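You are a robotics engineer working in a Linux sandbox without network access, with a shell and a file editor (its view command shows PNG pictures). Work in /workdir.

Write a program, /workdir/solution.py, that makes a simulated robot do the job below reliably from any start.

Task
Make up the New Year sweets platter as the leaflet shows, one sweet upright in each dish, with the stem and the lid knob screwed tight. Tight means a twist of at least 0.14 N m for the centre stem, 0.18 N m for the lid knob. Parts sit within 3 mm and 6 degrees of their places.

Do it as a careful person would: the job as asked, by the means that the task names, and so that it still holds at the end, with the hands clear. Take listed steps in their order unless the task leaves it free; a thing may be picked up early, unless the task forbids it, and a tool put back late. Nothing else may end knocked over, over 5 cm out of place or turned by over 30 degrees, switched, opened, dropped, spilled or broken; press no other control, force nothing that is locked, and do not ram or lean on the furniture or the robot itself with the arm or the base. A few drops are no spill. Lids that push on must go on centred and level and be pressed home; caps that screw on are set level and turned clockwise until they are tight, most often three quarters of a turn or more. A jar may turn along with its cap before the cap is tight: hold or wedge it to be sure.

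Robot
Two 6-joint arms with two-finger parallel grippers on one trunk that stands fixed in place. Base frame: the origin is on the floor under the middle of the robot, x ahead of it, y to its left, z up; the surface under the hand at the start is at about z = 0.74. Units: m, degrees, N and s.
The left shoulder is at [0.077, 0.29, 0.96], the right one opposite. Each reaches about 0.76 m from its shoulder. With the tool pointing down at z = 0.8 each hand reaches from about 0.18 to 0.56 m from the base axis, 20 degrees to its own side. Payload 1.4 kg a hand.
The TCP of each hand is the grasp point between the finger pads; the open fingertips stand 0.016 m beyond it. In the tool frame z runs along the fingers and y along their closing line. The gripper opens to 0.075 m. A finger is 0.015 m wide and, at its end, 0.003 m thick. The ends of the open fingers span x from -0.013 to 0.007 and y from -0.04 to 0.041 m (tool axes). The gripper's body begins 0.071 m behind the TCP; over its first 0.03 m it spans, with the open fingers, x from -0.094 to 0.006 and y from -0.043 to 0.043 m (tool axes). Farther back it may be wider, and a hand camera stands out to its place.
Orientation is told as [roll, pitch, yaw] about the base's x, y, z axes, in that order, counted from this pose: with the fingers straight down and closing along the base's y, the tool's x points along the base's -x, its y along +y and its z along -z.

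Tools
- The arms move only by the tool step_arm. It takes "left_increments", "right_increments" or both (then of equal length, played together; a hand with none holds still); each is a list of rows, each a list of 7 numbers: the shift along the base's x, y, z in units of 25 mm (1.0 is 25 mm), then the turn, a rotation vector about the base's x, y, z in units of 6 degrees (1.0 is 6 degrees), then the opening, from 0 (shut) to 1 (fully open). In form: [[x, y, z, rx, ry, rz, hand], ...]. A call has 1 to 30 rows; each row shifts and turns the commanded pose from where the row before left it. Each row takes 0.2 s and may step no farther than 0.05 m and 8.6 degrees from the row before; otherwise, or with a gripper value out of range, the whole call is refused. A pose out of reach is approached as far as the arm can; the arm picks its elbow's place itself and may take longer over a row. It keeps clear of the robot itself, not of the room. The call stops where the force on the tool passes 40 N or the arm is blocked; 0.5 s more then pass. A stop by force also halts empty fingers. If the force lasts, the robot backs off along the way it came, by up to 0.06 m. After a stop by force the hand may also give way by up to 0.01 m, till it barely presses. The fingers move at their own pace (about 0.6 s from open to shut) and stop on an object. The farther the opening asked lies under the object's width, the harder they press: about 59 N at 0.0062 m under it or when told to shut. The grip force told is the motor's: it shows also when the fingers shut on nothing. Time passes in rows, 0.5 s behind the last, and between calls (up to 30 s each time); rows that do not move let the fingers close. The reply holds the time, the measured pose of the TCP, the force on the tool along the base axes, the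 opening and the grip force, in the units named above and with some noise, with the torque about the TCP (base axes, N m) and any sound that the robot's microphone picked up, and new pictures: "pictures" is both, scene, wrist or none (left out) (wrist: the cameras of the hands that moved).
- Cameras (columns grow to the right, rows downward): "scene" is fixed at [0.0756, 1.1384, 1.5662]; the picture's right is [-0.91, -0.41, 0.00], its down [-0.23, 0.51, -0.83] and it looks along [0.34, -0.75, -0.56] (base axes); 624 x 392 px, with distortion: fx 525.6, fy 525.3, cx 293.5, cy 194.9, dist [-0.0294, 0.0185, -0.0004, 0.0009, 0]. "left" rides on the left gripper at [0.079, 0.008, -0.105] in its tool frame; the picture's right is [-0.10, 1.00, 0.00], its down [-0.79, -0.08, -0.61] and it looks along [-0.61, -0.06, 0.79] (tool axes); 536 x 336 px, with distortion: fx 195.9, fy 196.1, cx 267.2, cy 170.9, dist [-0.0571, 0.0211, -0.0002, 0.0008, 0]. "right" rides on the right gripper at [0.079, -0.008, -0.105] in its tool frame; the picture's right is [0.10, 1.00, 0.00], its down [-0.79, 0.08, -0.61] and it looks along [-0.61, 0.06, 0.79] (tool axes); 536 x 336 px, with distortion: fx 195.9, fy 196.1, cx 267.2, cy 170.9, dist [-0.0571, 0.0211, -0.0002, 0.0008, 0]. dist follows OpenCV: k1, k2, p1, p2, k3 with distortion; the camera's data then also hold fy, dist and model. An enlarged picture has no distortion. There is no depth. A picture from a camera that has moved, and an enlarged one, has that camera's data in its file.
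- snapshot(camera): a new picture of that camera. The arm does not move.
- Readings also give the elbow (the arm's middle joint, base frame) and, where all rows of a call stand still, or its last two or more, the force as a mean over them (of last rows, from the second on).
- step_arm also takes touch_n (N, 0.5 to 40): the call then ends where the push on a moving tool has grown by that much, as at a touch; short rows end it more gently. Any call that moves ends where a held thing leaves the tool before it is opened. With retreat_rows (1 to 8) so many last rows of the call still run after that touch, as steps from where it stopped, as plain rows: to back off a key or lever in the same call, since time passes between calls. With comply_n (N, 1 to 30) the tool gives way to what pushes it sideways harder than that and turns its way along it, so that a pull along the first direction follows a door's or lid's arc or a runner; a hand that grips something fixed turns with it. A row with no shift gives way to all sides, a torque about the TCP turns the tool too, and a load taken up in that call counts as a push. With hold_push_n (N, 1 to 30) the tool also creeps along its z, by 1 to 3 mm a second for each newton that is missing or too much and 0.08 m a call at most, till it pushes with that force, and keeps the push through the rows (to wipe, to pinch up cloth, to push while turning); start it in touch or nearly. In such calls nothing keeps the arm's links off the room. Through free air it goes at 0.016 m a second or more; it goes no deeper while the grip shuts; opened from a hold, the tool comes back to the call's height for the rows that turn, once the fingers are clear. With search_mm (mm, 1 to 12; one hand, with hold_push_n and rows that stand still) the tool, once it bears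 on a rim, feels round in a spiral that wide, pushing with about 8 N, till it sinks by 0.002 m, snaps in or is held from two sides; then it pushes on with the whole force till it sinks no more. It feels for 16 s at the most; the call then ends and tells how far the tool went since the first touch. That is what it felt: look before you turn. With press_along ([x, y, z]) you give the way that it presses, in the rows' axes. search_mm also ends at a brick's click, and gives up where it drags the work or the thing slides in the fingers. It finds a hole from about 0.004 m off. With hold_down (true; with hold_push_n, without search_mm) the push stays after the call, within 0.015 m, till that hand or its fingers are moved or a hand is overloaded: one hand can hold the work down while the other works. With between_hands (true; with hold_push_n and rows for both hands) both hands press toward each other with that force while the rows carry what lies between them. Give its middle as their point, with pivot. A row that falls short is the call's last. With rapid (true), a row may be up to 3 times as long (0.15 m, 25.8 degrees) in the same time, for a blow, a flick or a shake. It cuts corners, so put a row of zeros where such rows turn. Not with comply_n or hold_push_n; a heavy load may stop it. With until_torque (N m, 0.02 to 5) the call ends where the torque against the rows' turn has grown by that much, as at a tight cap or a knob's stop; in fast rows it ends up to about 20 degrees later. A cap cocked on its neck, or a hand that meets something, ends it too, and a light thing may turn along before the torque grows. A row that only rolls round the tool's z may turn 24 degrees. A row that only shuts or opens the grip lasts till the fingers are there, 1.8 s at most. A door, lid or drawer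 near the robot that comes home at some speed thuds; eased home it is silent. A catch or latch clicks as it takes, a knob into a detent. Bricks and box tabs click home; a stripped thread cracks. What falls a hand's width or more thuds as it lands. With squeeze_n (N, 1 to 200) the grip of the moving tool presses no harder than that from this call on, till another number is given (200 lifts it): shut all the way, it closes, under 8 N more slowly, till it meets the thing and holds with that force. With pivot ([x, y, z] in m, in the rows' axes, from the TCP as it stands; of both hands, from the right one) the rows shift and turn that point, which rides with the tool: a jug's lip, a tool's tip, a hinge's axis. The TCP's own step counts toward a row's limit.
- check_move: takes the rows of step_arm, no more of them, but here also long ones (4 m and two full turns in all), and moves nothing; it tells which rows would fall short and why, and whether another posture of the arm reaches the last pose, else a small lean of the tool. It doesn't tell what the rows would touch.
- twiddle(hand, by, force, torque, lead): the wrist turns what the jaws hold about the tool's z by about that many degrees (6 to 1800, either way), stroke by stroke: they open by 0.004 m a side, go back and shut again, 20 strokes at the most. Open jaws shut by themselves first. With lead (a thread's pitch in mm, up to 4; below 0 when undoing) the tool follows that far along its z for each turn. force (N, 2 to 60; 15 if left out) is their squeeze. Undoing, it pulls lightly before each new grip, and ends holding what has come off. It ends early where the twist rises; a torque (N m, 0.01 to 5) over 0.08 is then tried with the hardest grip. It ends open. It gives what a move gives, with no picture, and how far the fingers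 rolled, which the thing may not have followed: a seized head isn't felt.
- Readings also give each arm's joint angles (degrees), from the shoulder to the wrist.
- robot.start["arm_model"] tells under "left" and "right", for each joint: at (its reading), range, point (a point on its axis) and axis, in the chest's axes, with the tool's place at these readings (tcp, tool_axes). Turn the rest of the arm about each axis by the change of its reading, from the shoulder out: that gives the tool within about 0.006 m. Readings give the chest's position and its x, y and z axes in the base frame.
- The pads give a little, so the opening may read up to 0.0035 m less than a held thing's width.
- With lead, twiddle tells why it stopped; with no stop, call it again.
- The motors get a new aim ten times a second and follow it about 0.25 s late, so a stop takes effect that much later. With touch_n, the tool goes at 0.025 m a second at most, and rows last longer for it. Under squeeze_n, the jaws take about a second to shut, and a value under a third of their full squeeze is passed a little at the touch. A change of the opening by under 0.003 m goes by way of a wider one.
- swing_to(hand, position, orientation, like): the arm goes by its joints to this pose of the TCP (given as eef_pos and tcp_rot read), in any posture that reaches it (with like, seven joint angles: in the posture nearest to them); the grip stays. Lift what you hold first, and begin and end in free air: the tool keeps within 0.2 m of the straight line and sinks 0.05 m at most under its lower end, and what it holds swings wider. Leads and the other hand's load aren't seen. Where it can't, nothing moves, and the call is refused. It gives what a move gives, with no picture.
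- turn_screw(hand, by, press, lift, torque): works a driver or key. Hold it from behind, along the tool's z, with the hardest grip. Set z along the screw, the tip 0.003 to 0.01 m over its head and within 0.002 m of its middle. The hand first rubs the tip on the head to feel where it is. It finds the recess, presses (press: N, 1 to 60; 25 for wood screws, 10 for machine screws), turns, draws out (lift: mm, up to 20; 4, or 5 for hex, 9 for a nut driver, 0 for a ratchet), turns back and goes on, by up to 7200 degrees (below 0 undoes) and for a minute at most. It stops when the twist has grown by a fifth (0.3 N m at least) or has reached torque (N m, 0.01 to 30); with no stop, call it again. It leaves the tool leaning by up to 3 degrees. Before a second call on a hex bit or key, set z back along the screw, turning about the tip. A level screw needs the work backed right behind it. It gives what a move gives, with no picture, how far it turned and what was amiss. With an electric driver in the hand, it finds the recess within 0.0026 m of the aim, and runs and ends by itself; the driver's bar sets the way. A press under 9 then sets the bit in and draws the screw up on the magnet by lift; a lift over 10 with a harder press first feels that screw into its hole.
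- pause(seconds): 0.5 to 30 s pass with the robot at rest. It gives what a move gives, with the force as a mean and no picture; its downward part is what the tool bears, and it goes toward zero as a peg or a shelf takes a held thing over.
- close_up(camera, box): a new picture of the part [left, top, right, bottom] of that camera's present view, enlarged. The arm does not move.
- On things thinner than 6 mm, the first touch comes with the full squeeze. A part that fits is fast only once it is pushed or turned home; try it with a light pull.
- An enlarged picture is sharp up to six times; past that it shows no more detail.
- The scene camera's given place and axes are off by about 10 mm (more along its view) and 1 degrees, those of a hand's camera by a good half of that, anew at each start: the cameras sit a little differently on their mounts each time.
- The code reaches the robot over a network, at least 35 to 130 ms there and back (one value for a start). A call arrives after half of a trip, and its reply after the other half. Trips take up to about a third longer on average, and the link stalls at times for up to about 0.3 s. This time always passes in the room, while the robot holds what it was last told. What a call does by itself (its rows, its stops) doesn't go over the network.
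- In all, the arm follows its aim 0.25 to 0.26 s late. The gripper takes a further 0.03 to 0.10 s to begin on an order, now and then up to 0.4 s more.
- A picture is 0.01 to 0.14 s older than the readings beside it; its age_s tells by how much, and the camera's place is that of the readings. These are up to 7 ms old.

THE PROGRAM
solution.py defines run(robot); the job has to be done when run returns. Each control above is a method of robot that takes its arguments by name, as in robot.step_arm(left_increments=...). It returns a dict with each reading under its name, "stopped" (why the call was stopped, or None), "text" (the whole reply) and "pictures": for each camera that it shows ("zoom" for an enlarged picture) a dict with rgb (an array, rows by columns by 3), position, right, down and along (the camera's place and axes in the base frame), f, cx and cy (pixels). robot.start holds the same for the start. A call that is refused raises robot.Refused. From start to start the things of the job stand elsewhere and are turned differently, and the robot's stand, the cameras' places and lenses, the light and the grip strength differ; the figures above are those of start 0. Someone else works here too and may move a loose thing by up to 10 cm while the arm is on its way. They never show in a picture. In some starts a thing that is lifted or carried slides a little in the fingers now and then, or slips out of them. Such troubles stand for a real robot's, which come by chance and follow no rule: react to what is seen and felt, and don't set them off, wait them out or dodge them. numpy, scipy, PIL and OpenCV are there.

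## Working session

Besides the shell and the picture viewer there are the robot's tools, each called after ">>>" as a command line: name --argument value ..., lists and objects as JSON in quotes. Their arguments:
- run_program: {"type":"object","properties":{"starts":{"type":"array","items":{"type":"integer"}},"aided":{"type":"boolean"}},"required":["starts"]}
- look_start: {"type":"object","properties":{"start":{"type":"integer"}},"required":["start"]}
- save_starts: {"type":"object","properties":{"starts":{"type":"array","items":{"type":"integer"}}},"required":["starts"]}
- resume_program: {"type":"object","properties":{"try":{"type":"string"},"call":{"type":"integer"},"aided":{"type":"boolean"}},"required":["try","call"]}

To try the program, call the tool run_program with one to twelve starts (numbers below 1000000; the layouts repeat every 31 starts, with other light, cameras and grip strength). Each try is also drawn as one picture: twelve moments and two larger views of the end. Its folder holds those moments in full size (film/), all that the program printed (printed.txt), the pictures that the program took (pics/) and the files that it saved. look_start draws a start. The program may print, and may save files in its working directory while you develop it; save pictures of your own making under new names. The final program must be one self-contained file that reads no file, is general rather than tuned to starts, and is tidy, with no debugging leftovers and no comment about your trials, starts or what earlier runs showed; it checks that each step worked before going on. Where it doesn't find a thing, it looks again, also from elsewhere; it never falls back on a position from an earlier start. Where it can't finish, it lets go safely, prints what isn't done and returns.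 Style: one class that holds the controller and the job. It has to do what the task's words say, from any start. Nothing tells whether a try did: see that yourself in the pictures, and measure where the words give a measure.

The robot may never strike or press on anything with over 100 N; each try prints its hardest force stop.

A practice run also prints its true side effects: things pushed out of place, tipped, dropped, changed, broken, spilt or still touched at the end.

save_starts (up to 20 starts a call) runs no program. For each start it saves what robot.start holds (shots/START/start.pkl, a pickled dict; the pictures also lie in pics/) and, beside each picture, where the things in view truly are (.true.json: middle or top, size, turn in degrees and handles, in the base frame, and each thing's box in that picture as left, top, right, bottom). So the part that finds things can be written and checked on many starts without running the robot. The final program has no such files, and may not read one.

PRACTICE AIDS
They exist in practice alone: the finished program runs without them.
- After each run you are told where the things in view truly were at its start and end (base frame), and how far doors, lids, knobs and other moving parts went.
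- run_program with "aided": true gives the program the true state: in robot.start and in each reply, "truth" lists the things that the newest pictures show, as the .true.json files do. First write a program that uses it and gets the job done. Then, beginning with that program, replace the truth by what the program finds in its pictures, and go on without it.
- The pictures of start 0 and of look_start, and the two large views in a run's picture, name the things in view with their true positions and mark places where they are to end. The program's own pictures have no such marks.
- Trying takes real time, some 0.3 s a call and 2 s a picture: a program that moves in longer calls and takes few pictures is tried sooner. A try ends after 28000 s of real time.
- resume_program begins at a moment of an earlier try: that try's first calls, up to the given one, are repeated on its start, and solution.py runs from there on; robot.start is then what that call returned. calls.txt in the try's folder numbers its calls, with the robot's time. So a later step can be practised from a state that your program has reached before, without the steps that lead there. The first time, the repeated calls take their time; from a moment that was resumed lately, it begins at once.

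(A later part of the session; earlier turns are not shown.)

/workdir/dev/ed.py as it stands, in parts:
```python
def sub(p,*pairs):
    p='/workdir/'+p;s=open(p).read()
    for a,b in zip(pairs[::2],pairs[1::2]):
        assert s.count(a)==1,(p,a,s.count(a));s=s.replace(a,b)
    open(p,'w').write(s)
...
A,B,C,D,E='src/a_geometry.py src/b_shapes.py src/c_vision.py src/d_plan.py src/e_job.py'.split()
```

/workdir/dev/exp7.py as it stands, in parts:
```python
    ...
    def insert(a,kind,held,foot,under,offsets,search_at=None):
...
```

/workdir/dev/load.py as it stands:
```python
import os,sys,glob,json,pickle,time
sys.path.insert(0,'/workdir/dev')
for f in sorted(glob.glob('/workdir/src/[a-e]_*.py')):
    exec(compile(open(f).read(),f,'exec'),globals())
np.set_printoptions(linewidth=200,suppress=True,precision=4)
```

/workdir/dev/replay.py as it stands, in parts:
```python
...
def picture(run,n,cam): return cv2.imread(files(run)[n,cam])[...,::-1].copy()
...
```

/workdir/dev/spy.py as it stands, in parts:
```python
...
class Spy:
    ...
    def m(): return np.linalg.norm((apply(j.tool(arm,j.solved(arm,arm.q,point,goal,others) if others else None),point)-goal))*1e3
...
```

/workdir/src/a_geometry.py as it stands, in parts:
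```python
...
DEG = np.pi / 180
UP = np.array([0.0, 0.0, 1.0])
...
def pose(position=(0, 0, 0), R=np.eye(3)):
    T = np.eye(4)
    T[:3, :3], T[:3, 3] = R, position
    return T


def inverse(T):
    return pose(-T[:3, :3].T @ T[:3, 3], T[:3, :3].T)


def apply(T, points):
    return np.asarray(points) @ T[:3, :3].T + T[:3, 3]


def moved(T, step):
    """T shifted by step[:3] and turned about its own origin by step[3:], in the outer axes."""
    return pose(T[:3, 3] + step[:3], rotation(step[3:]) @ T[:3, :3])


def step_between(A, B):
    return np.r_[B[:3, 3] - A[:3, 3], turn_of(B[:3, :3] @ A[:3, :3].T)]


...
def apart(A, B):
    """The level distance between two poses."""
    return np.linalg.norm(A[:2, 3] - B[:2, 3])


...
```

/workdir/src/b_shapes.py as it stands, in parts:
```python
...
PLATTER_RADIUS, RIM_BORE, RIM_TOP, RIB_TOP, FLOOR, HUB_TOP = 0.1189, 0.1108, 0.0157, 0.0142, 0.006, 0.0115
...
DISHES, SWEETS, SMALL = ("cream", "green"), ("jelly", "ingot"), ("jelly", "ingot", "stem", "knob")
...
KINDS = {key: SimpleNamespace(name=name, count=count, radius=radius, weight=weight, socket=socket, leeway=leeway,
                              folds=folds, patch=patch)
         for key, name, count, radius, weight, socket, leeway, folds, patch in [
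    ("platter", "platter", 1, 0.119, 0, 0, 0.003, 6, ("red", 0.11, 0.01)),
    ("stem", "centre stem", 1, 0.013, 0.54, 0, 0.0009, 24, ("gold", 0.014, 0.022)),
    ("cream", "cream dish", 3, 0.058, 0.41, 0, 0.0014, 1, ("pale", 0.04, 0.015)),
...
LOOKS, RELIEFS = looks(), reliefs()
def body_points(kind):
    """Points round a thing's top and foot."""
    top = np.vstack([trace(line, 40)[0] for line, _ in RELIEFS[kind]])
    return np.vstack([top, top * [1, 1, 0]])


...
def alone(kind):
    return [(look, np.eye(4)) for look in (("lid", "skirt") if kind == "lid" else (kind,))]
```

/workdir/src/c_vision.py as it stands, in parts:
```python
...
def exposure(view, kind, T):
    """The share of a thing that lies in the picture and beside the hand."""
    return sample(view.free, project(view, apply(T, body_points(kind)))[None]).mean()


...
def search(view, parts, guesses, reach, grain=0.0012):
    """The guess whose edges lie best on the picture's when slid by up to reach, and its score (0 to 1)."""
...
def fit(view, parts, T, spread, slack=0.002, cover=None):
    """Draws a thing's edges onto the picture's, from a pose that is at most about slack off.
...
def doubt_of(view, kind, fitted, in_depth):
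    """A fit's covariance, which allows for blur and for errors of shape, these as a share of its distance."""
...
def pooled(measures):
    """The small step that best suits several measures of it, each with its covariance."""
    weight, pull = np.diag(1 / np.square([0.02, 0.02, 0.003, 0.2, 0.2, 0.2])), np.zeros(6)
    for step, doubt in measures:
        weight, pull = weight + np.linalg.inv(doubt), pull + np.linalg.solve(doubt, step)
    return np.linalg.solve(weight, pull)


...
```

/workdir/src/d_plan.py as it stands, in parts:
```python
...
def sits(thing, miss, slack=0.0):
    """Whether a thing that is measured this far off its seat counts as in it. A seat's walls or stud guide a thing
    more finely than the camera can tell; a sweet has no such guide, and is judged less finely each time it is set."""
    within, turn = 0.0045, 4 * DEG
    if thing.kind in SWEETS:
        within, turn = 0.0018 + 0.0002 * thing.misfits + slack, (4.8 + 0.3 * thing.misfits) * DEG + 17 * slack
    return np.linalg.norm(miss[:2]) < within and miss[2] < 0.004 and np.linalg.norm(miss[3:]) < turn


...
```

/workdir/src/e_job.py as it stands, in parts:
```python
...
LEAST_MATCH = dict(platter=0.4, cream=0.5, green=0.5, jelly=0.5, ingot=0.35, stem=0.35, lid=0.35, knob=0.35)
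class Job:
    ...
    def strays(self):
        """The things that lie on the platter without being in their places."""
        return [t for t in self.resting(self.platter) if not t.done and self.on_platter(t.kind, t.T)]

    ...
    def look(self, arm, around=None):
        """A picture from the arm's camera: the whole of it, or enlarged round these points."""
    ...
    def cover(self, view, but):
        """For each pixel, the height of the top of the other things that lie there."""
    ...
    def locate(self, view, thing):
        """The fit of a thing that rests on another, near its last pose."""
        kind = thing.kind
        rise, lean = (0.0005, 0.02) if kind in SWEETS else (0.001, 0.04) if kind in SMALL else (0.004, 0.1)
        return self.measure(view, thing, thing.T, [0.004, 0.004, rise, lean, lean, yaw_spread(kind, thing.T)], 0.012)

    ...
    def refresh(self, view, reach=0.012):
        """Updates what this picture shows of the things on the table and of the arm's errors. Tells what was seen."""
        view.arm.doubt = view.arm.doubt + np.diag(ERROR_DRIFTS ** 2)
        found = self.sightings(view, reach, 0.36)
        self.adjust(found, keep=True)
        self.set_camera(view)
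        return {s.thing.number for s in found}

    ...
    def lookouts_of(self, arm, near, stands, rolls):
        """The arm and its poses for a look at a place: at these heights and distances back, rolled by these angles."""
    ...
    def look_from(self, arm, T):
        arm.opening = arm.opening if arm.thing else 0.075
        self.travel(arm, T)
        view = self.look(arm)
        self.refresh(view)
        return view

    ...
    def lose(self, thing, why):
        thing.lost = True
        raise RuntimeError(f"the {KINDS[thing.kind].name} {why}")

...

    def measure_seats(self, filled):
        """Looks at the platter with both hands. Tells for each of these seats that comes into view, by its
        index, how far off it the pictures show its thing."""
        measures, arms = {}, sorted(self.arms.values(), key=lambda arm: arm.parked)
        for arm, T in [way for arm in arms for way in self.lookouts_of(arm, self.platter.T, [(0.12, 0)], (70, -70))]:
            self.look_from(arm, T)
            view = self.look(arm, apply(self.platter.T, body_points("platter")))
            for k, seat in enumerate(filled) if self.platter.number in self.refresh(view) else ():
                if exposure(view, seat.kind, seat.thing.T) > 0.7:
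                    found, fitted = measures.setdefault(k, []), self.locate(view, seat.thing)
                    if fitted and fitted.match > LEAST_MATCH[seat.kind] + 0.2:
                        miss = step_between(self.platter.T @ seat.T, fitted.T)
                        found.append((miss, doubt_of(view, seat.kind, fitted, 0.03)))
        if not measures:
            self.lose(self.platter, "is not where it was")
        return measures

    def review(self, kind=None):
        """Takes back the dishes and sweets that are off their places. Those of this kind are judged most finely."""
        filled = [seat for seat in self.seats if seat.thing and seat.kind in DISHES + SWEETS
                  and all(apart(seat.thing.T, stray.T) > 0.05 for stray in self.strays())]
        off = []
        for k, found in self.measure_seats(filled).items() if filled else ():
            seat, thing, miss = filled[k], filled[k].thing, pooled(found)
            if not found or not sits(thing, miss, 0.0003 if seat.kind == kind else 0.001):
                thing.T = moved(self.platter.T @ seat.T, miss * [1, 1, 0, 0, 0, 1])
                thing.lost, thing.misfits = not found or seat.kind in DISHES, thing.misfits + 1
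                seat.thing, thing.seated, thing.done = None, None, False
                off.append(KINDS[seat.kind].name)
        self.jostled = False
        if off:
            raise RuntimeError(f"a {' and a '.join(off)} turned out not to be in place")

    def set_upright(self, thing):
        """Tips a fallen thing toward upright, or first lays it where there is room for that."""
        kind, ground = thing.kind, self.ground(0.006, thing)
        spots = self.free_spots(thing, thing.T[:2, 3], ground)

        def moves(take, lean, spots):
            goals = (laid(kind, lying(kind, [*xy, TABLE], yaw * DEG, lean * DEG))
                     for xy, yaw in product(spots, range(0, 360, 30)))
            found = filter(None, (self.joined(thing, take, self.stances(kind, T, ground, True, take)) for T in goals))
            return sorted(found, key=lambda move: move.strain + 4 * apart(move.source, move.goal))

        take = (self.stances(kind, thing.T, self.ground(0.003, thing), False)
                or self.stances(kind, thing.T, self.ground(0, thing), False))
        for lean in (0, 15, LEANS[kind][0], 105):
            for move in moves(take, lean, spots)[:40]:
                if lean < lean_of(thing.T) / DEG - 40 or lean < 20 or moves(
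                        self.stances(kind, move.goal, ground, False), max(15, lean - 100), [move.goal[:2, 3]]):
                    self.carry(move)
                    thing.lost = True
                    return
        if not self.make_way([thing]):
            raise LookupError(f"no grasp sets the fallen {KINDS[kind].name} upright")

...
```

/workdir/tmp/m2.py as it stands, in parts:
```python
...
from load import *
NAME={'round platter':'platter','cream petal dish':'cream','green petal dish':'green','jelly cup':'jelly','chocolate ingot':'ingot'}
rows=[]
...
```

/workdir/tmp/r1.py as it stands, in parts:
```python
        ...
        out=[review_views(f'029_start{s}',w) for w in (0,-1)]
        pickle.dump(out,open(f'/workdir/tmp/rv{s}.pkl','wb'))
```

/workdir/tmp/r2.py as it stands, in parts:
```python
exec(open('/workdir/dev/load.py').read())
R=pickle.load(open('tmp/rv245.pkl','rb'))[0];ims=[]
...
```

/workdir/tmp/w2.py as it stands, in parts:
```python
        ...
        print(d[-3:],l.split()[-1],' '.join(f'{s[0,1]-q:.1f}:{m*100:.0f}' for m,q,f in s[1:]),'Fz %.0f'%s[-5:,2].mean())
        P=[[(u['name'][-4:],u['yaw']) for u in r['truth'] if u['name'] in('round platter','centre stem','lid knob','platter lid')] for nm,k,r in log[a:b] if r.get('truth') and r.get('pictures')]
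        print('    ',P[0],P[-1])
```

View /workdir/tmp/v.png

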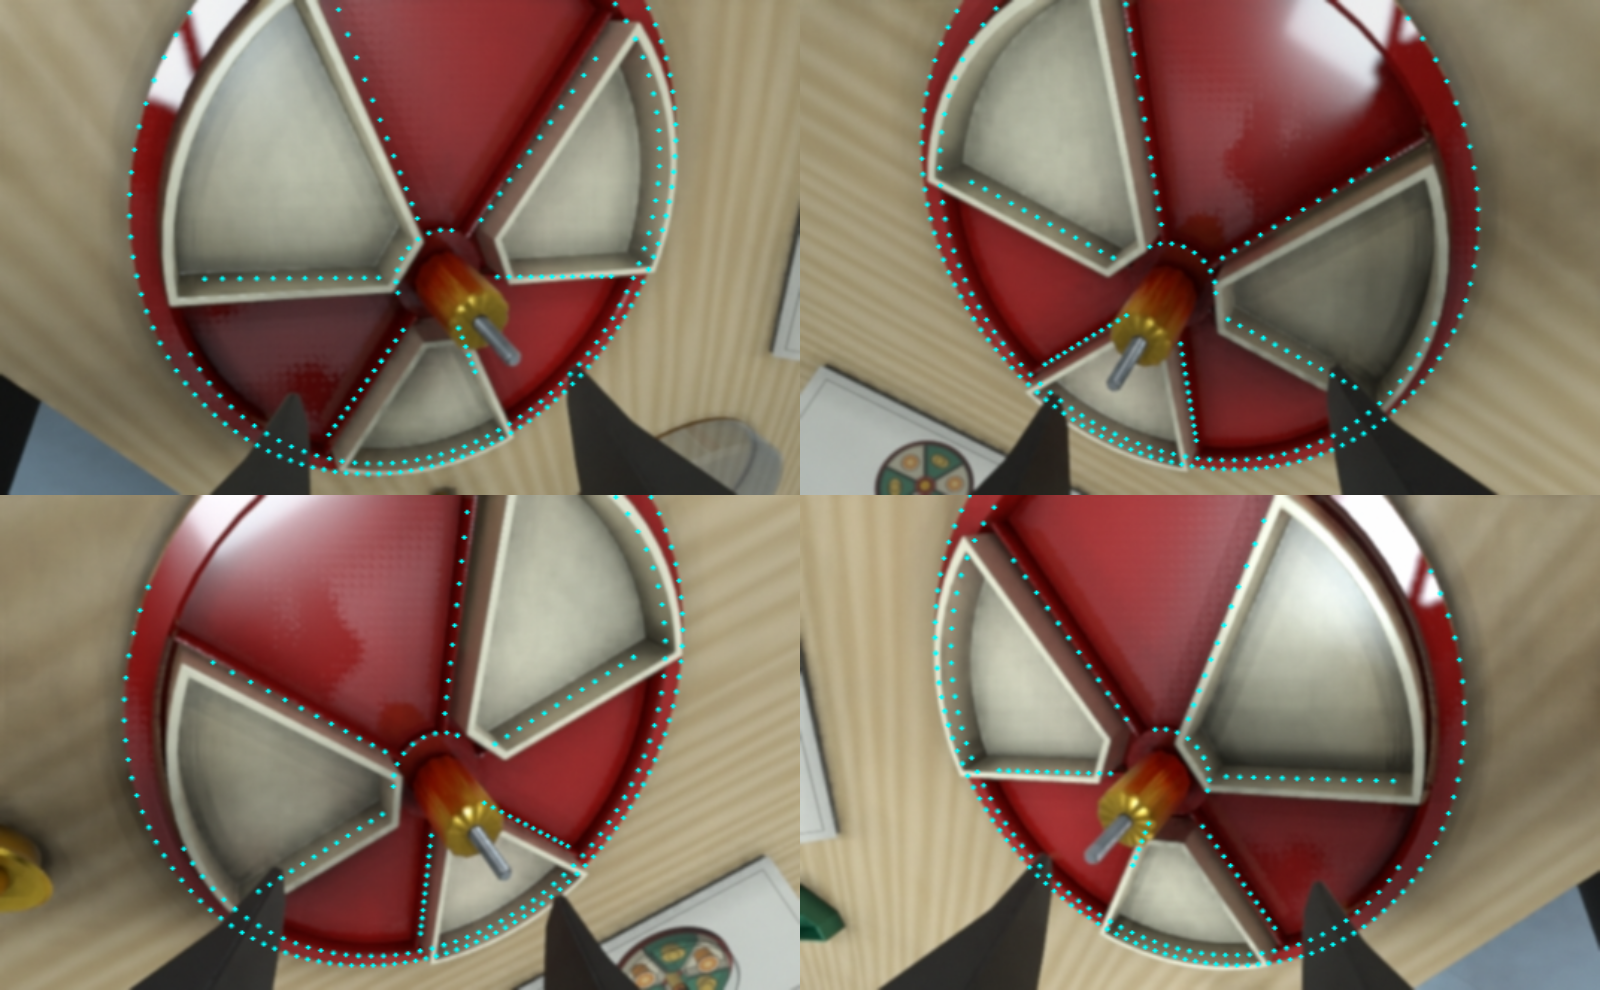

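```bash
cd /workdir && cat > tmp/r3.py <<'EOF'
exec(open('/workdir/dev/load.py').read())
KIND={'round platter':('platter',90),'cream petal dish':('cream',90),'green petal dish':('green',90),'jelly cup':('jelly',0),'chocolate ingot':('ingot',0),'platter lid':('lid',0),'centre stem':('stem',0),'lid knob':('knob',0)}
U=np.repeat([1e-3,DEG],3)
LOOKS['rim']=(LOOKS['platter'][0][:2],[])
LOOKS['rim3']=(LOOKS['platter'][0][:3],[])
for s in (242,243,245,250):
  L=[l for l in open(f'runs/029_start{s}/out.txt') if 'REVIEW' in l];blocks=[]
  for l in L:
      if 'took' in l: blocks.append([])
      else: blocks[-1].append(l)
  import re
  for R,B in zip(pickle.load(open(f'tmp/rv{s}.pkl','rb')),(blocks[0],blocks[-1])):
    d=[np.array(re.search(r'pooled \[([^\]]*)\]',l)[1].split(),float)[:2]-np.array(re.search(r'true \[([^\]]*)\]',l)[1].split(),float) for l in B]
    print(s,len(B),'measured-true',np.mean(d,0).round(2))
    for name,parts in (('platter',alone('platter')),('rim',alone('rim')),('rim3',alone('rim3'))):
        ms=[];mt=[]
        for v in R['views']:
            f=fit(v,parts,v.P,[.004,.004,.003,.02,.02,.003],.003,v.cover);ms.append((step_between(v.P,f.T),doubt_of(v,'platter',f,.005)));mt.append((round(f.match,2),round(f.shown,2)))
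        print('   ',name,(pooled(ms)/U).round(1),[(m[:2]*1e3).round(1).tolist() for m,_ in ms],np.array(mt).T)
    ms=[]
    for v in R['views']:
        T=v.P@pose((HUB_TOP+.004)*UP);f=fit(v,alone('stem'),T,[.004,.004,.001,.01,.01,.003],.003,None);ms.append((step_between(T,f.T),doubt_of(v,'stem',f,.03)))
    print('    stem',(pooled(ms)/U).round(1),[(m[:2]*1e3).round(1).tolist() for m,_ in ms])
EOF
python3 tmp/r3.py
```

```text
242 3 measured-true [0.53 0.53]
    platter [ 0.5  0.4 -0.4 -0.2  0.2  0.1] [[0.3, 0.8], [0.2, 0.5], [-0.1, 0.5], [0.8, -0.4]] [[0.93 0.95 0.91 0.89]
 [0.32 0.44 0.39 0.32]]
    rim [ 0.4  0.5 -0.4 -0.1  0.2  0. ] [[0.3, 0.8], [0.2, 0.5], [0.1, 0.4], [0.3, 0.3]] [[0.93 0.97 0.92 0.86]
 [0.5  0.71 0.57 0.38]]
    rim3 [ 0.4  0.5 -0.3 -0.2  0.2  0.1] [[0.3, 0.8], [0.2, 0.5], [0.1, 0.4], [0.3, 0.4]] [[0.93 0.98 0.94 0.89]
 [0.46 0.61 0.51 0.35]]
    stem [ 0.7  1.   0.4  0.1 -0.  -0.1] [[0.6, 0.6], [1.5, 1.3], [2.4, 1.1], [0.9, 1.4]]
242 12 measured-true [0.15 0.55]
    platter [ 0.2  0.5 -0.4  0.   0.3 -0.2] [[0.1, 0.5], [0.3, 0.6], [0.1, 0.4], [0.3, 0.6]] [[0.89 0.94 1.   0.76]
 [0.16 0.15 0.11 0.12]]
    rim [ 0.1  0.5 -0.3  0.   0.2  0.1] [[0.1, 0.5], [0.3, 0.5], [0.2, 0.4], [0.3, 0.7]] [[0.94 1.   0.95 0.92]
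 [0.36 0.36 0.23 0.24]]
    rim3 [ 0.1  0.5 -0.3  0.   0.2  0.1] [[0.1, 0.5], [0.3, 0.5], [0.2, 0.4], [0.3, 0.7]] [[0.94 1.   0.95 0.92]
 [0.23 0.22 0.14 0.15]]
    stem [ 0.2  0.8  0.1  0.   0.  -0.1] [[0.2, 0.3], [0.1, 1.0], [1.4, 0.9], [0.5, 1.2]]
243 6 measured-true [-1.03 -0.08]
    platter [-0.5  0.  -0.3 -0.2  0.2  0.7] [[-0.8, -0.1], [-0.4, 0.1], [-0.2, -0.0], [-0.5, 0.9]] [[0.84 0.7  0.79 0.77]
 [0.16 0.16 0.13 0.1 ]]
    rim [-0.6  0.  -0.1 -0.1  0.1  0.9] [[-0.8, -0.1], [-0.4, 0.1], [-0.1, -0.1], [-0.4, 0.7]] [[0.91 0.71 0.88 0.86]
 [0.34 0.37 0.29 0.23]]
    rim3 [-0.6  0.  -0.1 -0.1  0.1  0.9] [[-0.8, -0.1], [-0.4, 0.1], [-0.1, -0.1], [-0.4, 0.7]] [[0.91 0.71 0.88 0.86]
 [0.22 0.23 0.18 0.14]]
    stem [-0.6  0.2  0.2  0.1  0.   0.1] [[-0.3, -0.8], [0.1, 0.6], [-0.8, -0.0], [-0.7, 0.3]]
243 12 measured-true [-0.82  0.02]
    platter [-0.5  0.1 -0.5 -0.2  0.1 -0.1] [[-0.6, 0.2], [-0.6, 0.2], [-0.5, 0.0], [-0.3, 0.1]] [[0.83 0.78 0.92 0.94]
 [0.13 0.1  0.15 0.15]]
    rim [-0.5  0.1 -0.4 -0.1  0.1 -0.1] [[-0.6, 0.2], [-0.7, 0.4], [-0.5, 0.0], [-0.3, 0.1]] [[0.89 0.86 0.97 1.  ]
 [0.29 0.23 0.33 0.35]]
    rim3 [-0.5  0.  -0.4 -0.1  0.  -0.1] [[-0.6, 0.2], [-0.7, 0.4], [-0.6, -0.0], [-0.3, 0.1]] [[0.89 0.86 0.97 0.97]
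 [0.18 0.14 0.21 0.22]]
    stem [-0.6  0.1 -0.1  0.   0.  -0.6] [[-0.6, 0.1], [-1.0, -0.1], [-0.2, -0.3], [0.0, 0.1]]
245 3 measured-true [-1.3  -0.13]
    platter [-1.2 -0.3 -0.4 -0.1 -0.  -0.1] [[-1.1, 0.0], [-1.5, -0.3], [-1.5, -0.2], [-1.1, -0.6]] [[0.8  0.89 0.94 0.93]
 [0.34 0.42 0.4  0.31]]
    rim [-1.2 -0.3 -0.2 -0.1 -0.1 -0.1] [[-1.3, -0.2], [-1.5, -0.3], [-1.4, -0.3], [-1.2, -0.5]] [[0.88 0.98 0.97 0.93]
 [0.45 0.59 0.61 0.43]]
    rim3 [-1.2 -0.3 -0.2 -0.  -0.1 -0.1] [[-1.3, -0.3], [-1.5, -0.3], [-1.4, -0.3], [-1.2, -0.6]] [[0.91 0.9  0.94 0.94]
 [0.41 0.54 0.55 0.41]]
    stem [-1.1 -0.   0.2  0.  -0.   0.1] [[-1.2, 0.8], [-0.6, -0.2], [-0.8, 0.2], [-1.8, -1.5]]
245 12 measured-true [-1.66 -0.18]
    platter [-1.2 -0.1 -0.7  0.1  0.2 -0.1] [[-1.2, 0.3], [-1.2, -0.0], [-1.3, -0.1], [-1.4, -0.0]] [[0.8  0.86 0.84 0.81]
 [0.17 0.17 0.15 0.15]]
    rim [-1.3 -0.1 -0.6  0.1  0.2 -0.1] [[-1.3, 0.2], [-1.1, 0.0], [-1.2, -0.2], [-1.5, 0.1]] [[0.83 0.92 0.91 0.82]
 [0.33 0.35 0.33 0.31]]
    rim3 [-1.3 -0.1 -0.6  0.2  0.2 -0.1] [[-1.2, 0.2], [-1.2, -0.0], [-1.2, -0.2], [-1.5, 0.1]] [[0.82 0.92 0.88 0.82]
 [0.22 0.23 0.21 0.2 ]]
    stem [-1.4 -0.2  0.2  0.   0.   0.7] [[-1.5, 0.1], [0.3, -0.4], [-1.3, 0.1], [-2.1, -1.6]]
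250 6 measured-true [-0.22 -0.5 ]
    platter [ 0.2  0.2 -0.3 -0.2  0.  -0.1] [[0.2, 0.3], [0.0, 0.4], [-0.1, 0.0], [0.3, -0.0]] [[0.79 0.75 0.73 0.86]
 [0.21 0.19 0.13 0.12]]
    rim [ 0.1  0.2 -0.2 -0.1 -0.  -0. ] [[0.0, 0.2], [0.0, 0.4], [-0.1, -0.0], [0.1, 0.2]] [[0.85 0.79 0.81 0.92]
 [0.36 0.39 0.29 0.26]]
    rim3 [ 0.1  0.2 -0.2 -0.1 -0.  -0. ] [[0.0, 0.1], [0.0, 0.4], [-0.1, -0.0], [0.1, 0.2]] [[0.86 0.8  0.81 0.92]
 [0.25 0.26 0.17 0.16]]
    stem [ 0.1  0.3  0.1  0.   0.  -0.5] [[0.4, -0.6], [0.5, 0.7], [-0.0, 0.3], [-0.1, 0.3]]
250 12 measured-true [-0.13 -0.23]
    platter [-0.1  0.1 -0.4 -0.1 -0.2  0.5] [[-0.3, -0.0], [-0.4, 0.1], [-0.0, 0.4], [-0.2, 0.1]] [[0.81 0.88 0.78 0.83]
 [0.14 0.11 0.22 0.19]]
    rim [-0.1  0.1 -0.4 -0.2 -0.2  0.6] [[-0.2, -0.0], [-0.4, -0.0], [-0.1, 0.3], [-0.2, 0.1]] [[0.92 1.   0.88 0.93]
 [0.28 0.24 0.39 0.39]]
    rim3 [-0.1  0.1 -0.4 -0.2 -0.2  0.6] [[-0.2, -0.0], [-0.4, -0.0], [-0.1, 0.3], [-0.2, 0.1]] [[0.92 1.   0.87 0.91]
 [0.17 0.15 0.26 0.26]]
    stem [-0.4  0.2  0.   0.   0.  -0. ] [[0.0, 0.5], [-0.7, 0.1], [0.0, -0.4], [-0.0, 0.2]]
```

```bash
cd /workdir && cat dev/ed.py && cat > tmp/ed16.py <<'EOF'
import sys;sys.path.insert(0,'/workdir/dev')
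from ed import *
s=open(E).read()
a=s.index('    def measure_seats(self, filled):');b=s.index('    def set_upright(self, thing):')
s=s[:a]+'''    def measure_seats(self, filled):
        """Looks at the platter with both hands, and sets its place by its rim alone. Tells for each of these seats
        that comes into view, by its index, how far off it the thing is, or None if the pictures don't show it."""
        platter, rim, measures = self.platter, [], {}
        arms = sorted(self.arms.values(), key=lambda arm: arm.parked)
        for arm, T in [way for arm in arms for way in self.lookouts_of(arm, platter.T, [(0.12, 0)], (70, -70))]:
            self.look_from(arm, T)
            view = self.look(arm, apply(platter.T, body_points("platter")))
            if platter.number not in self.refresh(view):
                continue
            spread = [0.004, 0.004, 0.003, 0.02, 0.02, 0.003]
            fitted = fit(view, alone("platter"), platter.T, spread, 0.003, self.cover(view, platter))
            if fitted.match > 0.6:
                rim.append((step_between(platter.T, fitted.T), doubt_of(view, "platter", fitted, 0.005)))
            for k, seat in enumerate(filled):
                if exposure(view, seat.kind, seat.thing.T) > 0.7:
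                    found, fitted = measures.setdefault(k, []), self.locate(view, seat.thing)
                    if fitted and fitted.match > LEAST_MATCH[seat.kind] + 0.2:
                        miss = step_between(platter.T @ seat.T, fitted.T)
                        found.append((miss, doubt_of(view, seat.kind, fitted, 0.03)))
        if not measures:
            self.lose(platter, "is not where it was")
        shift = pooled(rim) * [1, 1, 0, 0, 0, 0]
        platter.T = moved(platter.T, shift)
        return {k: pooled(found) - shift if found else None for k, found in measures.items()}

    def review(self, kind=None):
        """Takes back the dishes and sweets that are off their places. Those of this kind are judged most finely."""
        filled = [seat for seat in self.seats if seat.thing and seat.kind in DISHES + SWEETS
                  and all(apart(seat.thing.T, stray.T) > 0.05 for stray in self.strays())]
        off = []
        for k, miss in self.measure_seats(filled).items() if filled else ():
            seat, thing, seen = filled[k], filled[k].thing, miss is not None
            if seen:
                thing.T = moved(self.platter.T @ seat.T, miss * [1, 1, 0, 0, 0, 1])
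                thing.seated = inverse(self.platter.T) @ thing.T
            if not seen or not sits(thing, miss, 0.0003 if seat.kind == kind else 0.001):
                thing.lost, thing.misfits = not seen or seat.kind in DISHES, thing.misfits + 1
                seat.thing, thing.seated, thing.done = None, None, False
                off.append(KINDS[seat.kind].name)
        self.jostled = False
        if off:
            raise RuntimeError(f"a {' and a '.join(off)} turned out not to be in place")

'''+s[b:]
open(E,'w').write(s)
EOF
python3 tmp/ed16.py && grep -n "def moved" -A6 src/a_geometry.py && grep -n "def step_between" -A5 src/a_geometry.py
cat > tmp/r4.py <<'EOF'
"""runs the new review on the logged pictures of each review of run 029"""
import sys,pickle,io,re,glob
sys.path.insert(0,'/workdir/dev')
from replay import *
src=''.join(open(f).read() for f in sorted(glob.glob('/workdir/src/[a-e]_*.py')))+open('/workdir/dev/spy.py').read()
for s in sys.argv[1:]:
  run=f'029_start{s}';D=pickle.load(open(f'/workdir/runs/{run}/log.pkl','rb'));blocks=[]
  for l in open(f'/workdir/runs/{run}/out.txt'):
      if 'REVIEW took' in l: blocks.append((int(l.split()[0]),[]))
      elif 'REVIEW' in l: blocks[-1][1].append(l)
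  for n1,B in blocks:
    n0=max(n for n in D['states'] if n<n1)
    class R:
        class Refused(Exception): pass
        start=D['start'];n=n0
        def __getattr__(s,name):
            def call(**k):
                nm,_,r=D['log'][s.n];s.n+=1;assert nm==name,(s.n,nm,name)
                return dict(r,pictures={c:dict(p,rgb=picture(run,s.n,c)) for c,p in (r.get('pictures') or {}).items()})
            return call
    G={'__name__':'sol'};exec(compile(src,'sol','exec'),G)
    G['DEV'].spy=G['Spy'](R());G['DEV'].out=io.StringIO()
    j=G['restored'](D['states'][n0]);J=G['Job'];ms=J.measure_seats;got=[]
    J.measure_seats=lambda j,f:(got.append(ms(j,f)),got[-1])[1]
    P=j.platter.T;msg=''
    try: j.review(None if j.jostled else D['states'][n0][1][0])
    except RuntimeError as e: msg=str(e)
    d=np.array([got[0][k][:2]*1e3-np.array(re.search(r'true \[([^\]]*)\]',l)[1].split(),float) for k,l in enumerate(B) if got[0].get(k) is not None])
    print(s,n1,len(B),len(d),'mean',d.mean(0).round(2),'sd',d.std(0).round(2),'sweets',[round(np.linalg.norm(got[0][k][:2])*1e3,1) for k,l in enumerate(B) if 'jelly' in l or 'ingot' in l],msg,flush=True)
EOF
(python3 tmp/r4.py 245 243 > tmp/r4a.txt & python3 tmp/r4.py 242 250 > tmp/r4b.txt; wait) 2>&1 | tail; cat tmp/r4a.txt tmp/r4b.txt | sed 's/np.float64//g'
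```

```text
def sub(p,*pairs):
    p='/workdir/'+p;s=open(p).read()
    for a,b in zip(pairs[::2],pairs[1::2]):
        assert s.count(a)==1,(p,a,s.count(a));s=s.replace(a,b)
    open(p,'w').write(s)
def between(p,a,b,new):
    p='/workdir/'+p;s=open(p).read();assert s.count(a)==1,(a,s.count(a));i=s.index(a);j=s.index(b,i+1) if b else len(s);open(p,'w').write(s[:i]+new+s[j:])
A,B,C,D,E='src/a_geometry.py src/b_shapes.py src/c_vision.py src/d_plan.py src/e_job.py'.split()
49:def moved(T, step):
50-    """T shifted by step[:3] and turned about its own origin by step[3:], in the outer axes."""
51-    return pose(T[:3, 3] + step[:3], rotation(step[3:]) @ T[:3, :3])
52-
53-
54-def step_between(A, B):
55-    return np.r_[B[:3, 3] - A[:3, 3], turn_of(B[:3, :3] @ A[:3, :3].T)]
54:def step_between(A, B):
55-    return np.r_[B[:3, 3] - A[:3, 3], turn_of(B[:3, :3] @ A[:3, :3].T)]
56-
57-
58-def raised(T, height):
59-    return pose(T[:3, 3] + height * UP, T[:3, :3])
245 262 3 3 mean [-0.16  0.13] sd [0.24 0.58] sweets [] 
245 354 4 4 mean [-0.01  0.19] sd [0.38 0.51] sweets [] 
245 558 5 5 mean [-0.27  0.2 ] sd [0.39 0.42] sweets [] 
245 619 6 6 mean [-0.49  0.09] sd [0.43 0.37] sweets [] 
245 713 9 9 mean [-0.54  0.01] sd [0.48 0.42] sweets [(1.0), (2.0), (1.9)] 
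245 784 9 9 mean [-0.45  0.12] sd [0.44 0.41] sweets [(1.2), (1.2), (2.0)] 
245 929 12 12 mean [-0.47 -0.09] sd [0.47 0.49] sweets [(1.1), (5.5), (1.0), (0.8), (1.9), (2.1)] a chocolate ingot turned out not to be in place
245 1003 12 12 mean [-0.45 -0.09] sd [0.55 0.46] sweets [(1.1), (2.2), (1.0), (0.8), (1.9), (2.1)] a chocolate ingot turned out not to be in place
243 367 6 6 mean [-0.53 -0.09] sd [0.25 0.72] sweets [] a cream dish turned out not to be in place
243 430 6 6 mean [-0.35  0.04] sd [0.2  0.34] sweets [] 
243 544 9 9 mean [-0.31  0.01] sd [0.25 0.29] sweets [(0.5), (1.5), (2.6)] a jelly cup turned out not to be in place
243 591 9 9 mean [-0.3  -0.08] sd [0.24 0.32] sweets [(0.5), (1.5), (0.9)] 
243 744 12 12 mean [-0.39  0.02] sd [0.22 0.3 ] sweets [(0.5), (2.0), (1.6), (0.8), (1.1), (3.7)] a chocolate ingot turned out not to be in place
243 785 12 12 mean [-0.3  -0.07] sd [0.26 0.34] sweets [(0.5), (2.1), (1.6), (0.9), (1.0), (0.4)] 
242 381 3 3 mean [-0.02  0.08] sd [0.14 0.19] sweets [] a cream dish turned out not to be in place
242 454 3 3 mean [-0.07 -0.1 ] sd [0.43 0.37] sweets [] 
242 544 4 4 mean [-0.   -0.14] sd [0.44 0.39] sweets [] 
242 695 6 6 mean [ 0.06 -0.07] sd [0.35 0.32] sweets [] 
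242 784 9 9 mean [ 0.07 -0.15] sd [0.3  0.33] sweets [(3.9), (1.6), (1.6)] a jelly cup turned out not to be in place
242 832 9 9 mean [ 0.04 -0.01] sd [0.39 0.29] sweets [(1.0), (1.4), (1.6)] 
242 960 12 12 mean [-0.04  0.05] sd [0.38 0.33] sweets [(1.0), (1.2), (1.5), (1.9), (1.6), (0.5)] 
250 364 6 6 mean [-0.43 -0.7 ] sd [0.34 1.03] sweets [] a cream dish turned out not to be in place
250 430 6 6 mean [-0.13 -0.3 ] sd [0.31 0.34] sweets [] 
250 521 9 9 mean [-0.04 -0.39] sd [0.34 0.31] sweets [(2.9), (1.4), (1.8)] a jelly cup turned out not to be in place
250 563 9 9 mean [ 0.09 -0.22] sd [0.35 0.4 ] sweets [(1.1), (1.2), (1.8)] 
250 675 12 12 mean [ 0.04 -0.32] sd [0.37 0.39] sweets [(1.2), (2.0), (1.3), (0.5), (1.7), (2.7)] a chocolate ingot turned out not to be in place
250 721 12 12 mean [-0.   -0.33] sd [0.37 0.4 ] sweets [(1.2), (1.8), (1.2), (0.5), (1.8), (0.9)] 
```

```bash
cd /workdir && python3 - <<'EOF'
import sys;sys.path.insert(0,'/workdir/dev')
from ed import *
sub(D,'0.0018 + 0.0002 * thing.misfits + slack, (4.8 + 0.3 * thing.misfits) * DEG + 17 * slack','0.0018 + 0.0001 * thing.misfits + slack, (4.8 + 0.15 * thing.misfits) * DEG + 17 * slack')
EOF
cat src/a_geometry.py; sed -n '176,270p' src/c_vision.py
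```

```text
"""Makes up the New Year sweets platter, guided by the two hand cameras."""
from itertools import product
from types import SimpleNamespace

import cv2
import numpy as np

# ---------------------------------------------------------------- geometry

DEG = np.pi / 180
UP = np.array([0.0, 0.0, 1.0])
TABLE = 0.74


def rotation(vector):
    return cv2.Rodrigues(np.array(vector, float))[0]


def turn_of(R):
    return cv2.Rodrigues(np.array(R, float))[0].ravel()


def rx(angle):
    return rotation([angle, 0, 0])


def ry(angle):
    return rotation([0, angle, 0])


def rz(angle):
    return rotation([0, 0, angle])


def pose(position=(0, 0, 0), R=np.eye(3)):
    T = np.eye(4)
    T[:3, :3], T[:3, 3] = R, position
    return T


def inverse(T):
    return pose(-T[:3, :3].T @ T[:3, 3], T[:3, :3].T)


def apply(T, points):
    return np.asarray(points) @ T[:3, :3].T + T[:3, 3]


def moved(T, step):
    """T shifted by step[:3] and turned about its own origin by step[3:], in the outer axes."""
    return pose(T[:3, 3] + step[:3], rotation(step[3:]) @ T[:3, :3])


def step_between(A, B):
    return np.r_[B[:3, 3] - A[:3, 3], turn_of(B[:3, :3] @ A[:3, :3].T)]


def raised(T, height):
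    return pose(T[:3, 3] + height * UP, T[:3, :3])


def standing(xy, yaw=0.0):
    return pose([*xy, TABLE], rz(yaw))


def heading(T):
    return np.arctan2(T[1, 0] - T[0, 1], T[0, 0] + T[1, 1])


def lean_of(T):
    return np.arccos(np.clip(T[2, 2], -1, 1))


def apart(A, B):
    """The level distance between two poses."""
    return np.linalg.norm(A[:2, 3] - B[:2, 3])


def wrapped(angle, period=2 * np.pi):
    return (angle + period / 2) % period - period / 2


def unit(v):
    return v / np.linalg.norm(v, axis=-1, keepdims=True)


def skew(v):
    return np.array([[0, -v[2], v[1]], [v[2], 0, -v[0]], [-v[1], v[0], 0]])


def turning_about(centre, point):
    """Turns a body's shift and turn as told at centre into those as told at point."""
    return np.block([[np.eye(3), skew(centre - point)], [np.zeros((3, 3)), np.eye(3)]])


# ---------------------------------------------------------------- the arms

SIDES = {"left": 1.0, "right": -1.0}
DOWN = np.diag([-1.0, 1.0, -1.0])
WRIST_TO_TCP = np.array([0.044, 0.0, 0.1663])
UPPER_ARM, FOREARM, WRIST_DROP = 0.264, np.array([0.245, 0.0, 0.06]), 0.074
JOINT_LOW = np.array([-148, -88, 24, -88, 2, -118]) * DEG
JOINT_HIGH = np.array([173, 118, 175, 88, 178, 118]) * DEG
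LINK_MASSES = np.array([1.4, 1.0, 0.45, 0.4, 0.7])
STIFFNESS = np.array([80, 80, 80, 10, 10, 10])
SAG = np.array([0, 0.18, 0.1, 0, 0, 0]) * DEG
SHOULDER, PLUNGERS = np.eye(6)[1], [1, 3]
TRUNK_FRONT = 0.167


def arm_base(side):
    return np.array([0.06, 0.3 * SIDES[side], 0.96])


def bearing(side, T):
    x, y = T[:2, 3] - arm_base(side)[:2]
    return np.arctan2(y, x)


def chain(side, q):
    """The tool's pose, and a point on and the direction of each joint's axis."""
    s, base = SIDES[side], arm_base(side)
    swing = rz(-s * q[0])
    shoulder = base + 0.02 * swing[:, 0]
    elbow = shoulder + UPPER_ARM * (swing @ ry(q[1]))[:, 2]
    wrist = elbow + swing @ ry(q[1] + q[2] - np.pi / 2) @ FOREARM
    pitched = swing @ ry(q[1] + q[2] + q[3] - np.pi)
    hand = wrist - WRIST_DROP * pitched[:, 2]
    leant = pitched @ rx(s * (q[4] - np.pi / 2))
    R = leant @ rz(s * q[5]) @ DOWN
    points = np.array([base, shoulder, elbow, wrist, hand, hand])
    axes = np.array([-s * UP, swing[:, 1], swing[:, 1], swing[:, 1], s * pitched[:, 0], s * leant[:, 2]])
    return pose(hand + R @ WRIST_TO_TCP, R), points, axes


def forward(side, q):
    return chain(side, q)[0]


def jacobian(side, q, point):
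    """How a body that rides on the tool shifts at this point, and turns, with each joint."""
    _, points, axes = chain(side, q)
    return np.vstack([np.cross(axes, point - points).T, axes.T])


def joints_at(side, T, straightest=0.0):
    """The joint angles for a tool pose; where it is too far, the elbow goes as straight as allowed."""
    s, R = SIDES[side], T[:3, :3]
    hand = T[:3, 3] - R @ WRIST_TO_TCP - arm_base(side)
    swing = np.arctan2(hand[1], hand[0])
    M = rz(-swing) @ R @ DOWN
    pitch = np.arctan2(M[0, 2], M[2, 2])
    out = np.hypot(hand[0], hand[1]) - 0.02 + WRIST_DROP * np.sin(pitch)
    up = hand[2] + WRIST_DROP * np.cos(pitch)
    a, b, crook = UPPER_ARM, np.linalg.norm(FOREARM), np.arctan2(FOREARM[2], FOREARM[0])
    bend = max(straightest - crook, np.arccos(np.clip((out * out + up * up - a * a - b * b) / (2 * a * b), -1, 1)))
    shoulder = np.arctan2(out, up) - np.arctan2(b * np.sin(bend), a + b * np.cos(bend))
    elbow = bend + crook
    return np.array([-s * swing, shoulder, elbow, pitch + np.pi - shoulder - elbow,
                     np.pi / 2 - s * np.arcsin(np.clip(M[1, 2], -1, 1)), s * np.arctan2(M[1, 0], M[1, 1])])


def joint_room(q):
    return min((q - JOINT_LOW).min(), (JOINT_HIGH - q).min())


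def gravity_torques(side, q):
    T, points, axes = chain(side, q)
    centres = np.vstack([(points[1:5] + points[2:]) / 2, points[5] + 0.06 * T[:3, 2]])
    weights = np.triu(np.ones((6, 5)), -1) * LINK_MASSES * 9.81
    levers = weights @ centres - weights.sum(1)[:, None] * points
    return (axes * np.cross(levers, -UP)).sum(1)


def read_pose(reply, side):
    roll, pitch, yaw = np.array(reply[side + "_tcp_rot"]) * DEG
    return pose(reply[side + "_eef_pos"], rz(yaw) @ ry(pitch) @ rx(roll) @ DOWN)


def on_grid(T):
    """The robot rounds each commanded position to a tenth of a millimetre."""
    return pose(T[:3, 3].round(4), T[:3, :3])


def angles_of(T):
    """Roll, pitch and yaw in degrees, as the robot tells a tool's orientation."""
    M = T[:3, :3] @ DOWN
    return np.array([np.arctan2(M[2, 1], M[2, 2]), -np.arcsin(M[2, 0]), np.arctan2(M[1, 0], M[0, 0])]) / DEG


def read_joints(reply, side):
    """The joint readings, with their rounding evened out by the tool's pose."""
    q = np.delete(reply[side + "_joint angles"], 2) * DEG
    T = forward(side, q)
    weight = 1 / np.repeat([1.5e-4, 7e-4], 3)
    A = np.vstack([jacobian(side, q, T[:3, 3]) * weight[:, None], np.eye(6) / 6e-4])
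    b = np.r_[step_between(T, read_pose(reply, side)) * weight, np.zeros(6)]
    return q + np.linalg.lstsq(A, b, rcond=None)[0]


def tool_axes(yaw, tilt=0.0):
    """Fingers down and closing level, leant by tilt so that they point out along yaw."""
    return rz(yaw) @ ry(-tilt) @ DOWN


def sweep(side, A, B, reach):
    """Tool poses from A to B that swing round the shoulder, drawn in to reach, and keep a held thing level."""
    base, ends = arm_base(side)[:2], []
    for T in (A, B):
        x, y = T[:2, 3] - base
        swing, twist = np.arctan2(y, x), heading(T[:3, :3] @ DOWN)
        lean = turn_of(rz(-twist) @ T[:3, :3] @ DOWN)
        ends.append(np.r_[np.hypot(x, y), swing, T[2, 3], swing + wrapped(twist - swing), lean])
    way, strides = ends[:1], np.array([0.03, 0.07, 0.03, 0.13, 0.13, 0.13, 0.13])
    for corner in [np.r_[min(end[0], reach), end[1:]] for end in ends] + ends[1:]:
        way += [*np.linspace(way[-1], corner, int(np.ceil(np.linalg.norm((corner - way[-1]) / strides))) + 1)[1:]]
    return [pose([*(base + out * rz(swing)[:2, 0]), z], rz(twist) @ rotation(lean) @ DOWN)
            for out, swing, z, twist, *lean in way]


# The readings come from the motors. The tool lies off them by the gears' give and play, which are
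# the robot's own, and by errors that are measured anew each time: the joints' zeros (0:6), the
# camera's seat (6:12) and the arm's seat (12:17).
GIVE = np.array([0, 0.048, 0, 0.62, 1.68, 0]) * DEG
PLAY = np.array([0.19, 0.09, 0.025, 0.045, 0.12, 0.1]) * DEG
ERROR_MEANS = np.r_[np.zeros(16), -1.0 * DEG]
ERROR_SPREADS = np.r_[[3 * DEG] * 6, [0.008] * 3, [0.6 * DEG] * 3, [0.012] * 3, 0.3 * DEG, 0.45 * DEG]
ERROR_DRIFTS = np.r_[[0.04 * DEG] * 6, np.zeros(11)]


def arm_seat(side, errors):
    base = pose(arm_base(side))
    return moved(base, np.r_[errors[12:17], 0]) @ inverse(base)


def true_tool(side, bent, errors):
    """The tool's true pose for joint readings that give and play have been added to."""
    return arm_seat(side, errors) @ forward(side, bent + errors[:6])


def sensitivity(side, bent, errors, mount, point):
    """How a thing that the camera sees at this point seems to shift and turn with each error."""
    tool = true_tool(side, bent, errors)
    eye = apply(tool, mount[:3, 3] + errors[6:9])
    return np.hstack([jacobian(side, bent + errors[:6], apply(inverse(arm_seat(side, errors)), point)),
                      turning_about(eye, point) @ np.kron(np.eye(2), tool[:3, :3]),
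                      turning_about(arm_base(side), point)[:, :5]])


def rough_readings(side, T, errors):
    return joints_at(side, inverse(arm_seat(side, errors)) @ T, JOINT_LOW[2] + errors[2] + 2 * DEG) - errors[:6]


def readings_for(side, T, errors):
    """The joint readings at which the tool truly has this pose, or comes near it."""
    q = rough_readings(side, T, errors)
    return np.clip(q - GIVE * gravity_torques(side, q), JOINT_LOW + 1.5 * DEG, JOINT_HIGH - 1.5 * DEG)


def friction_lag(side, q):
    """How far a joint's aim must lead it to make it move."""
    return ([0.34, 0.31, 0.78, 0.45, 0.69, 0.68] + np.abs(gravity_torques(side, q)) * [0, 0.11, 0, 0.5, 0, 0]) * DEG


def pushing(side, q, force):
    """How far the joints' aims must lie beyond them for the tool to push with this force."""
    return force @ jacobian(side, q, forward(side, q)[:3, 3])[:3] / STIFFNESS


def fit_nearby(view, parts, T, turns, reach, spread, cover=None, grain=0.0012):
    """The best fit from T turned by any of these angles and slid by up to reach; None if nothing lies there."""
    fits = []
    for sector in np.array_split(turns, 3 if len(turns) > 3 else 1):
        slid, score = search(view, parts, [moved(T, np.r_[0, 0, 0, 0, 0, a]) for a in sector], reach, grain)
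        fits += [fit(view, parts, slid, spread, 0.0025, cover)] if score > 0.12 else []
    return max(fits, key=lambda f: f.match, default=None)


def places_of(view, kind, room):
    """Those of the picture's patches for this kind that don't lie on the leaflet."""
    return [place for place in patches(view, kind)
            if clearance(room, np.linspace(view.T[:3, 3], place + 0.01 * UP, 40)) > 0]


def candidates(view, kind, room):
    """Fits of an upright thing of this kind to the picture's patches."""
    spread, reach = [0.005, 0.005, 0.002, 0.01, 0.01, yaw_spread(kind)], 0.3 * KINDS[kind].patch[1] + 0.005
    fits = [fit_nearby(view, alone(kind), pose(place), turns_to_try(kind), reach, spread, grain=0.0017)
            for place in places_of(view, kind, room)]
    return [f for f in fits if f and f.shown > 0.5]


def yaw_spread(kind, T=np.eye(4)):
    return 1e-4 if KINDS[kind].folds == 24 and lean_of(T) < 15 * DEG else 0.15


def fit_together(views, covers, kind, T, firm):
    """Fits a thing to several views at once, at a firm lean or a free one. Tells its pose and how well that suits."""
    for slack, give in ((0.004, 0.15), (0.002, 0.1), (0.0015, 0.01)):
        spread = [give / 30 + 0.0007] * 3 + [0.005 if firm else give] * 2 + [min(give, yaw_spread(kind, T))]
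        fits = [fit(view, alone(kind), T, spread, slack, cover) for view, cover in zip(views, covers)]
        weights = [np.linalg.inv(np.linalg.inv(f.information + np.eye(6)) + np.diag(np.repeat([0.001, 0.03], 3) ** 2))
                   * f.match ** 2 for f in fits]
        T = moved(T, np.linalg.solve(sum(weights) + np.diag(1 / np.square(spread)),
                                     sum(W @ step_between(T, f.T) for W, f in zip(weights, fits))))
    return T, sum(f.match * f.shown for f in fits) / max(0.4 * len(fits), sum(f.shown for f in fits))


def triangulated(views, kind, place, turn):
    """Where the views together show a thing that is turned in this way, and how clearly."""
    reach = 0.014 + KINDS[kind].radius / 4
    slid = [search(view, alone(kind), [lying(kind, place, *turn)], reach, 0.0015) for view in views]
    sights = [unit(apply(T, middle_of(kind)) - view.T[:3, 3]) for view, (T, _) in zip(views, slid)]
    across = [(np.eye(3) - np.outer(sight, sight)) * score for sight, (_, score) in zip(sights, slid)]
    crossing = np.linalg.solve(sum(across) + 1e-3 * np.eye(3),
                               sum(A @ view.T[:3, 3] for A, view in zip(across, views)) + 1e-3 * place)
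    return lying(kind, crossing, *turn), sum(score for _, score in slid)


def attitude(views, covers, kind, place):
    """The pose of a thing that stands, leans or lies with its middle near this place, and how well it suits.
    Poses in which the thing can rest are preferred."""
    def likelihood(fitted):
        T, match = fitted
        unrest = np.abs(lean_of(T) / DEG - [0, *LEANS.get(kind, ())]).min()
        sunk = (laid(kind, T)[2, 3] if kind in SMALL else TABLE) - T[2, 3]
        return match - 0.005 * min(unrest, 16) - 30 * max(0, sunk - 0.004)

    fits = []
    for lean in LEANS_TO_TRY[kind]:
        if lean == 0:
            turns = [(yaw, 0) for yaw in turns_to_try(kind)]
        elif kind in DISHES:
            turns = np.array([(yaw, lean, spin) for yaw in range(0, 360, 60) for spin in range(0, 360, 20)]) * DEG
        else:
            count = 1 if lean == 180 else 8 if lean < 30 and kind != "ingot" else 18
            turns = [(yaw, lean * DEG) for yaw in np.arange(count) * 2 * np.pi / count]
        tries = sorted((triangulated(views, kind, place, turn) for turn in turns), key=lambda item: -item[1])
        fits += [fit_together(views, covers, kind, T, lean == 0) for T, _ in tries[:2 + len(tries) // 6][:6]]
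    return max(fits, key=likelihood)


def settled(kind, T, bare):
    """A measured pose, set square where it nearly is, and onto the table where that is bare or near."""
    lean, middle = lean_of(T), apply(T, middle_of(kind))
    if lean < (14 if kind in SMALL else 3) * DEG:
        T = lying(kind, middle, heading(T), 0)
        return standing(middle[:2], heading(T)) if bare or T[2, 3] < TABLE + 0.0045 else T
    if KINDS[kind].folds == 24:
        T = lying(kind, middle, np.arctan2(T[0, 2], -T[1, 2]), lean)
    return laid(kind, T) if kind in SMALL and (bare or T[2, 3] < laid(kind, T)[2, 3] + 0.004) else T


def doubt_of(view, kind, fitted, in_depth):
    """A fit's covariance, which allows for blur and for errors of shape, these as a share of its distance."""
    ray, small = fitted.T[:3, 3] - view.T[:3, 3], kind in SMALL
    noise = np.linalg.inv(fitted.information + np.diag([1, 1, 1] + [1e4 if small else 1] * 2 + [1]))
    noise += np.diag(np.square([0.0004] * 3 + [1.0 if small else 0.006] * 2 + [0.006]))
    blur = 0.2 / (KINDS[kind].radius * pixels_per_metre(view, fitted.T))
    noise[:3, :3] += np.outer(ray, ray) * (in_depth + blur) ** 2
    return noise


def pooled(measures):
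```

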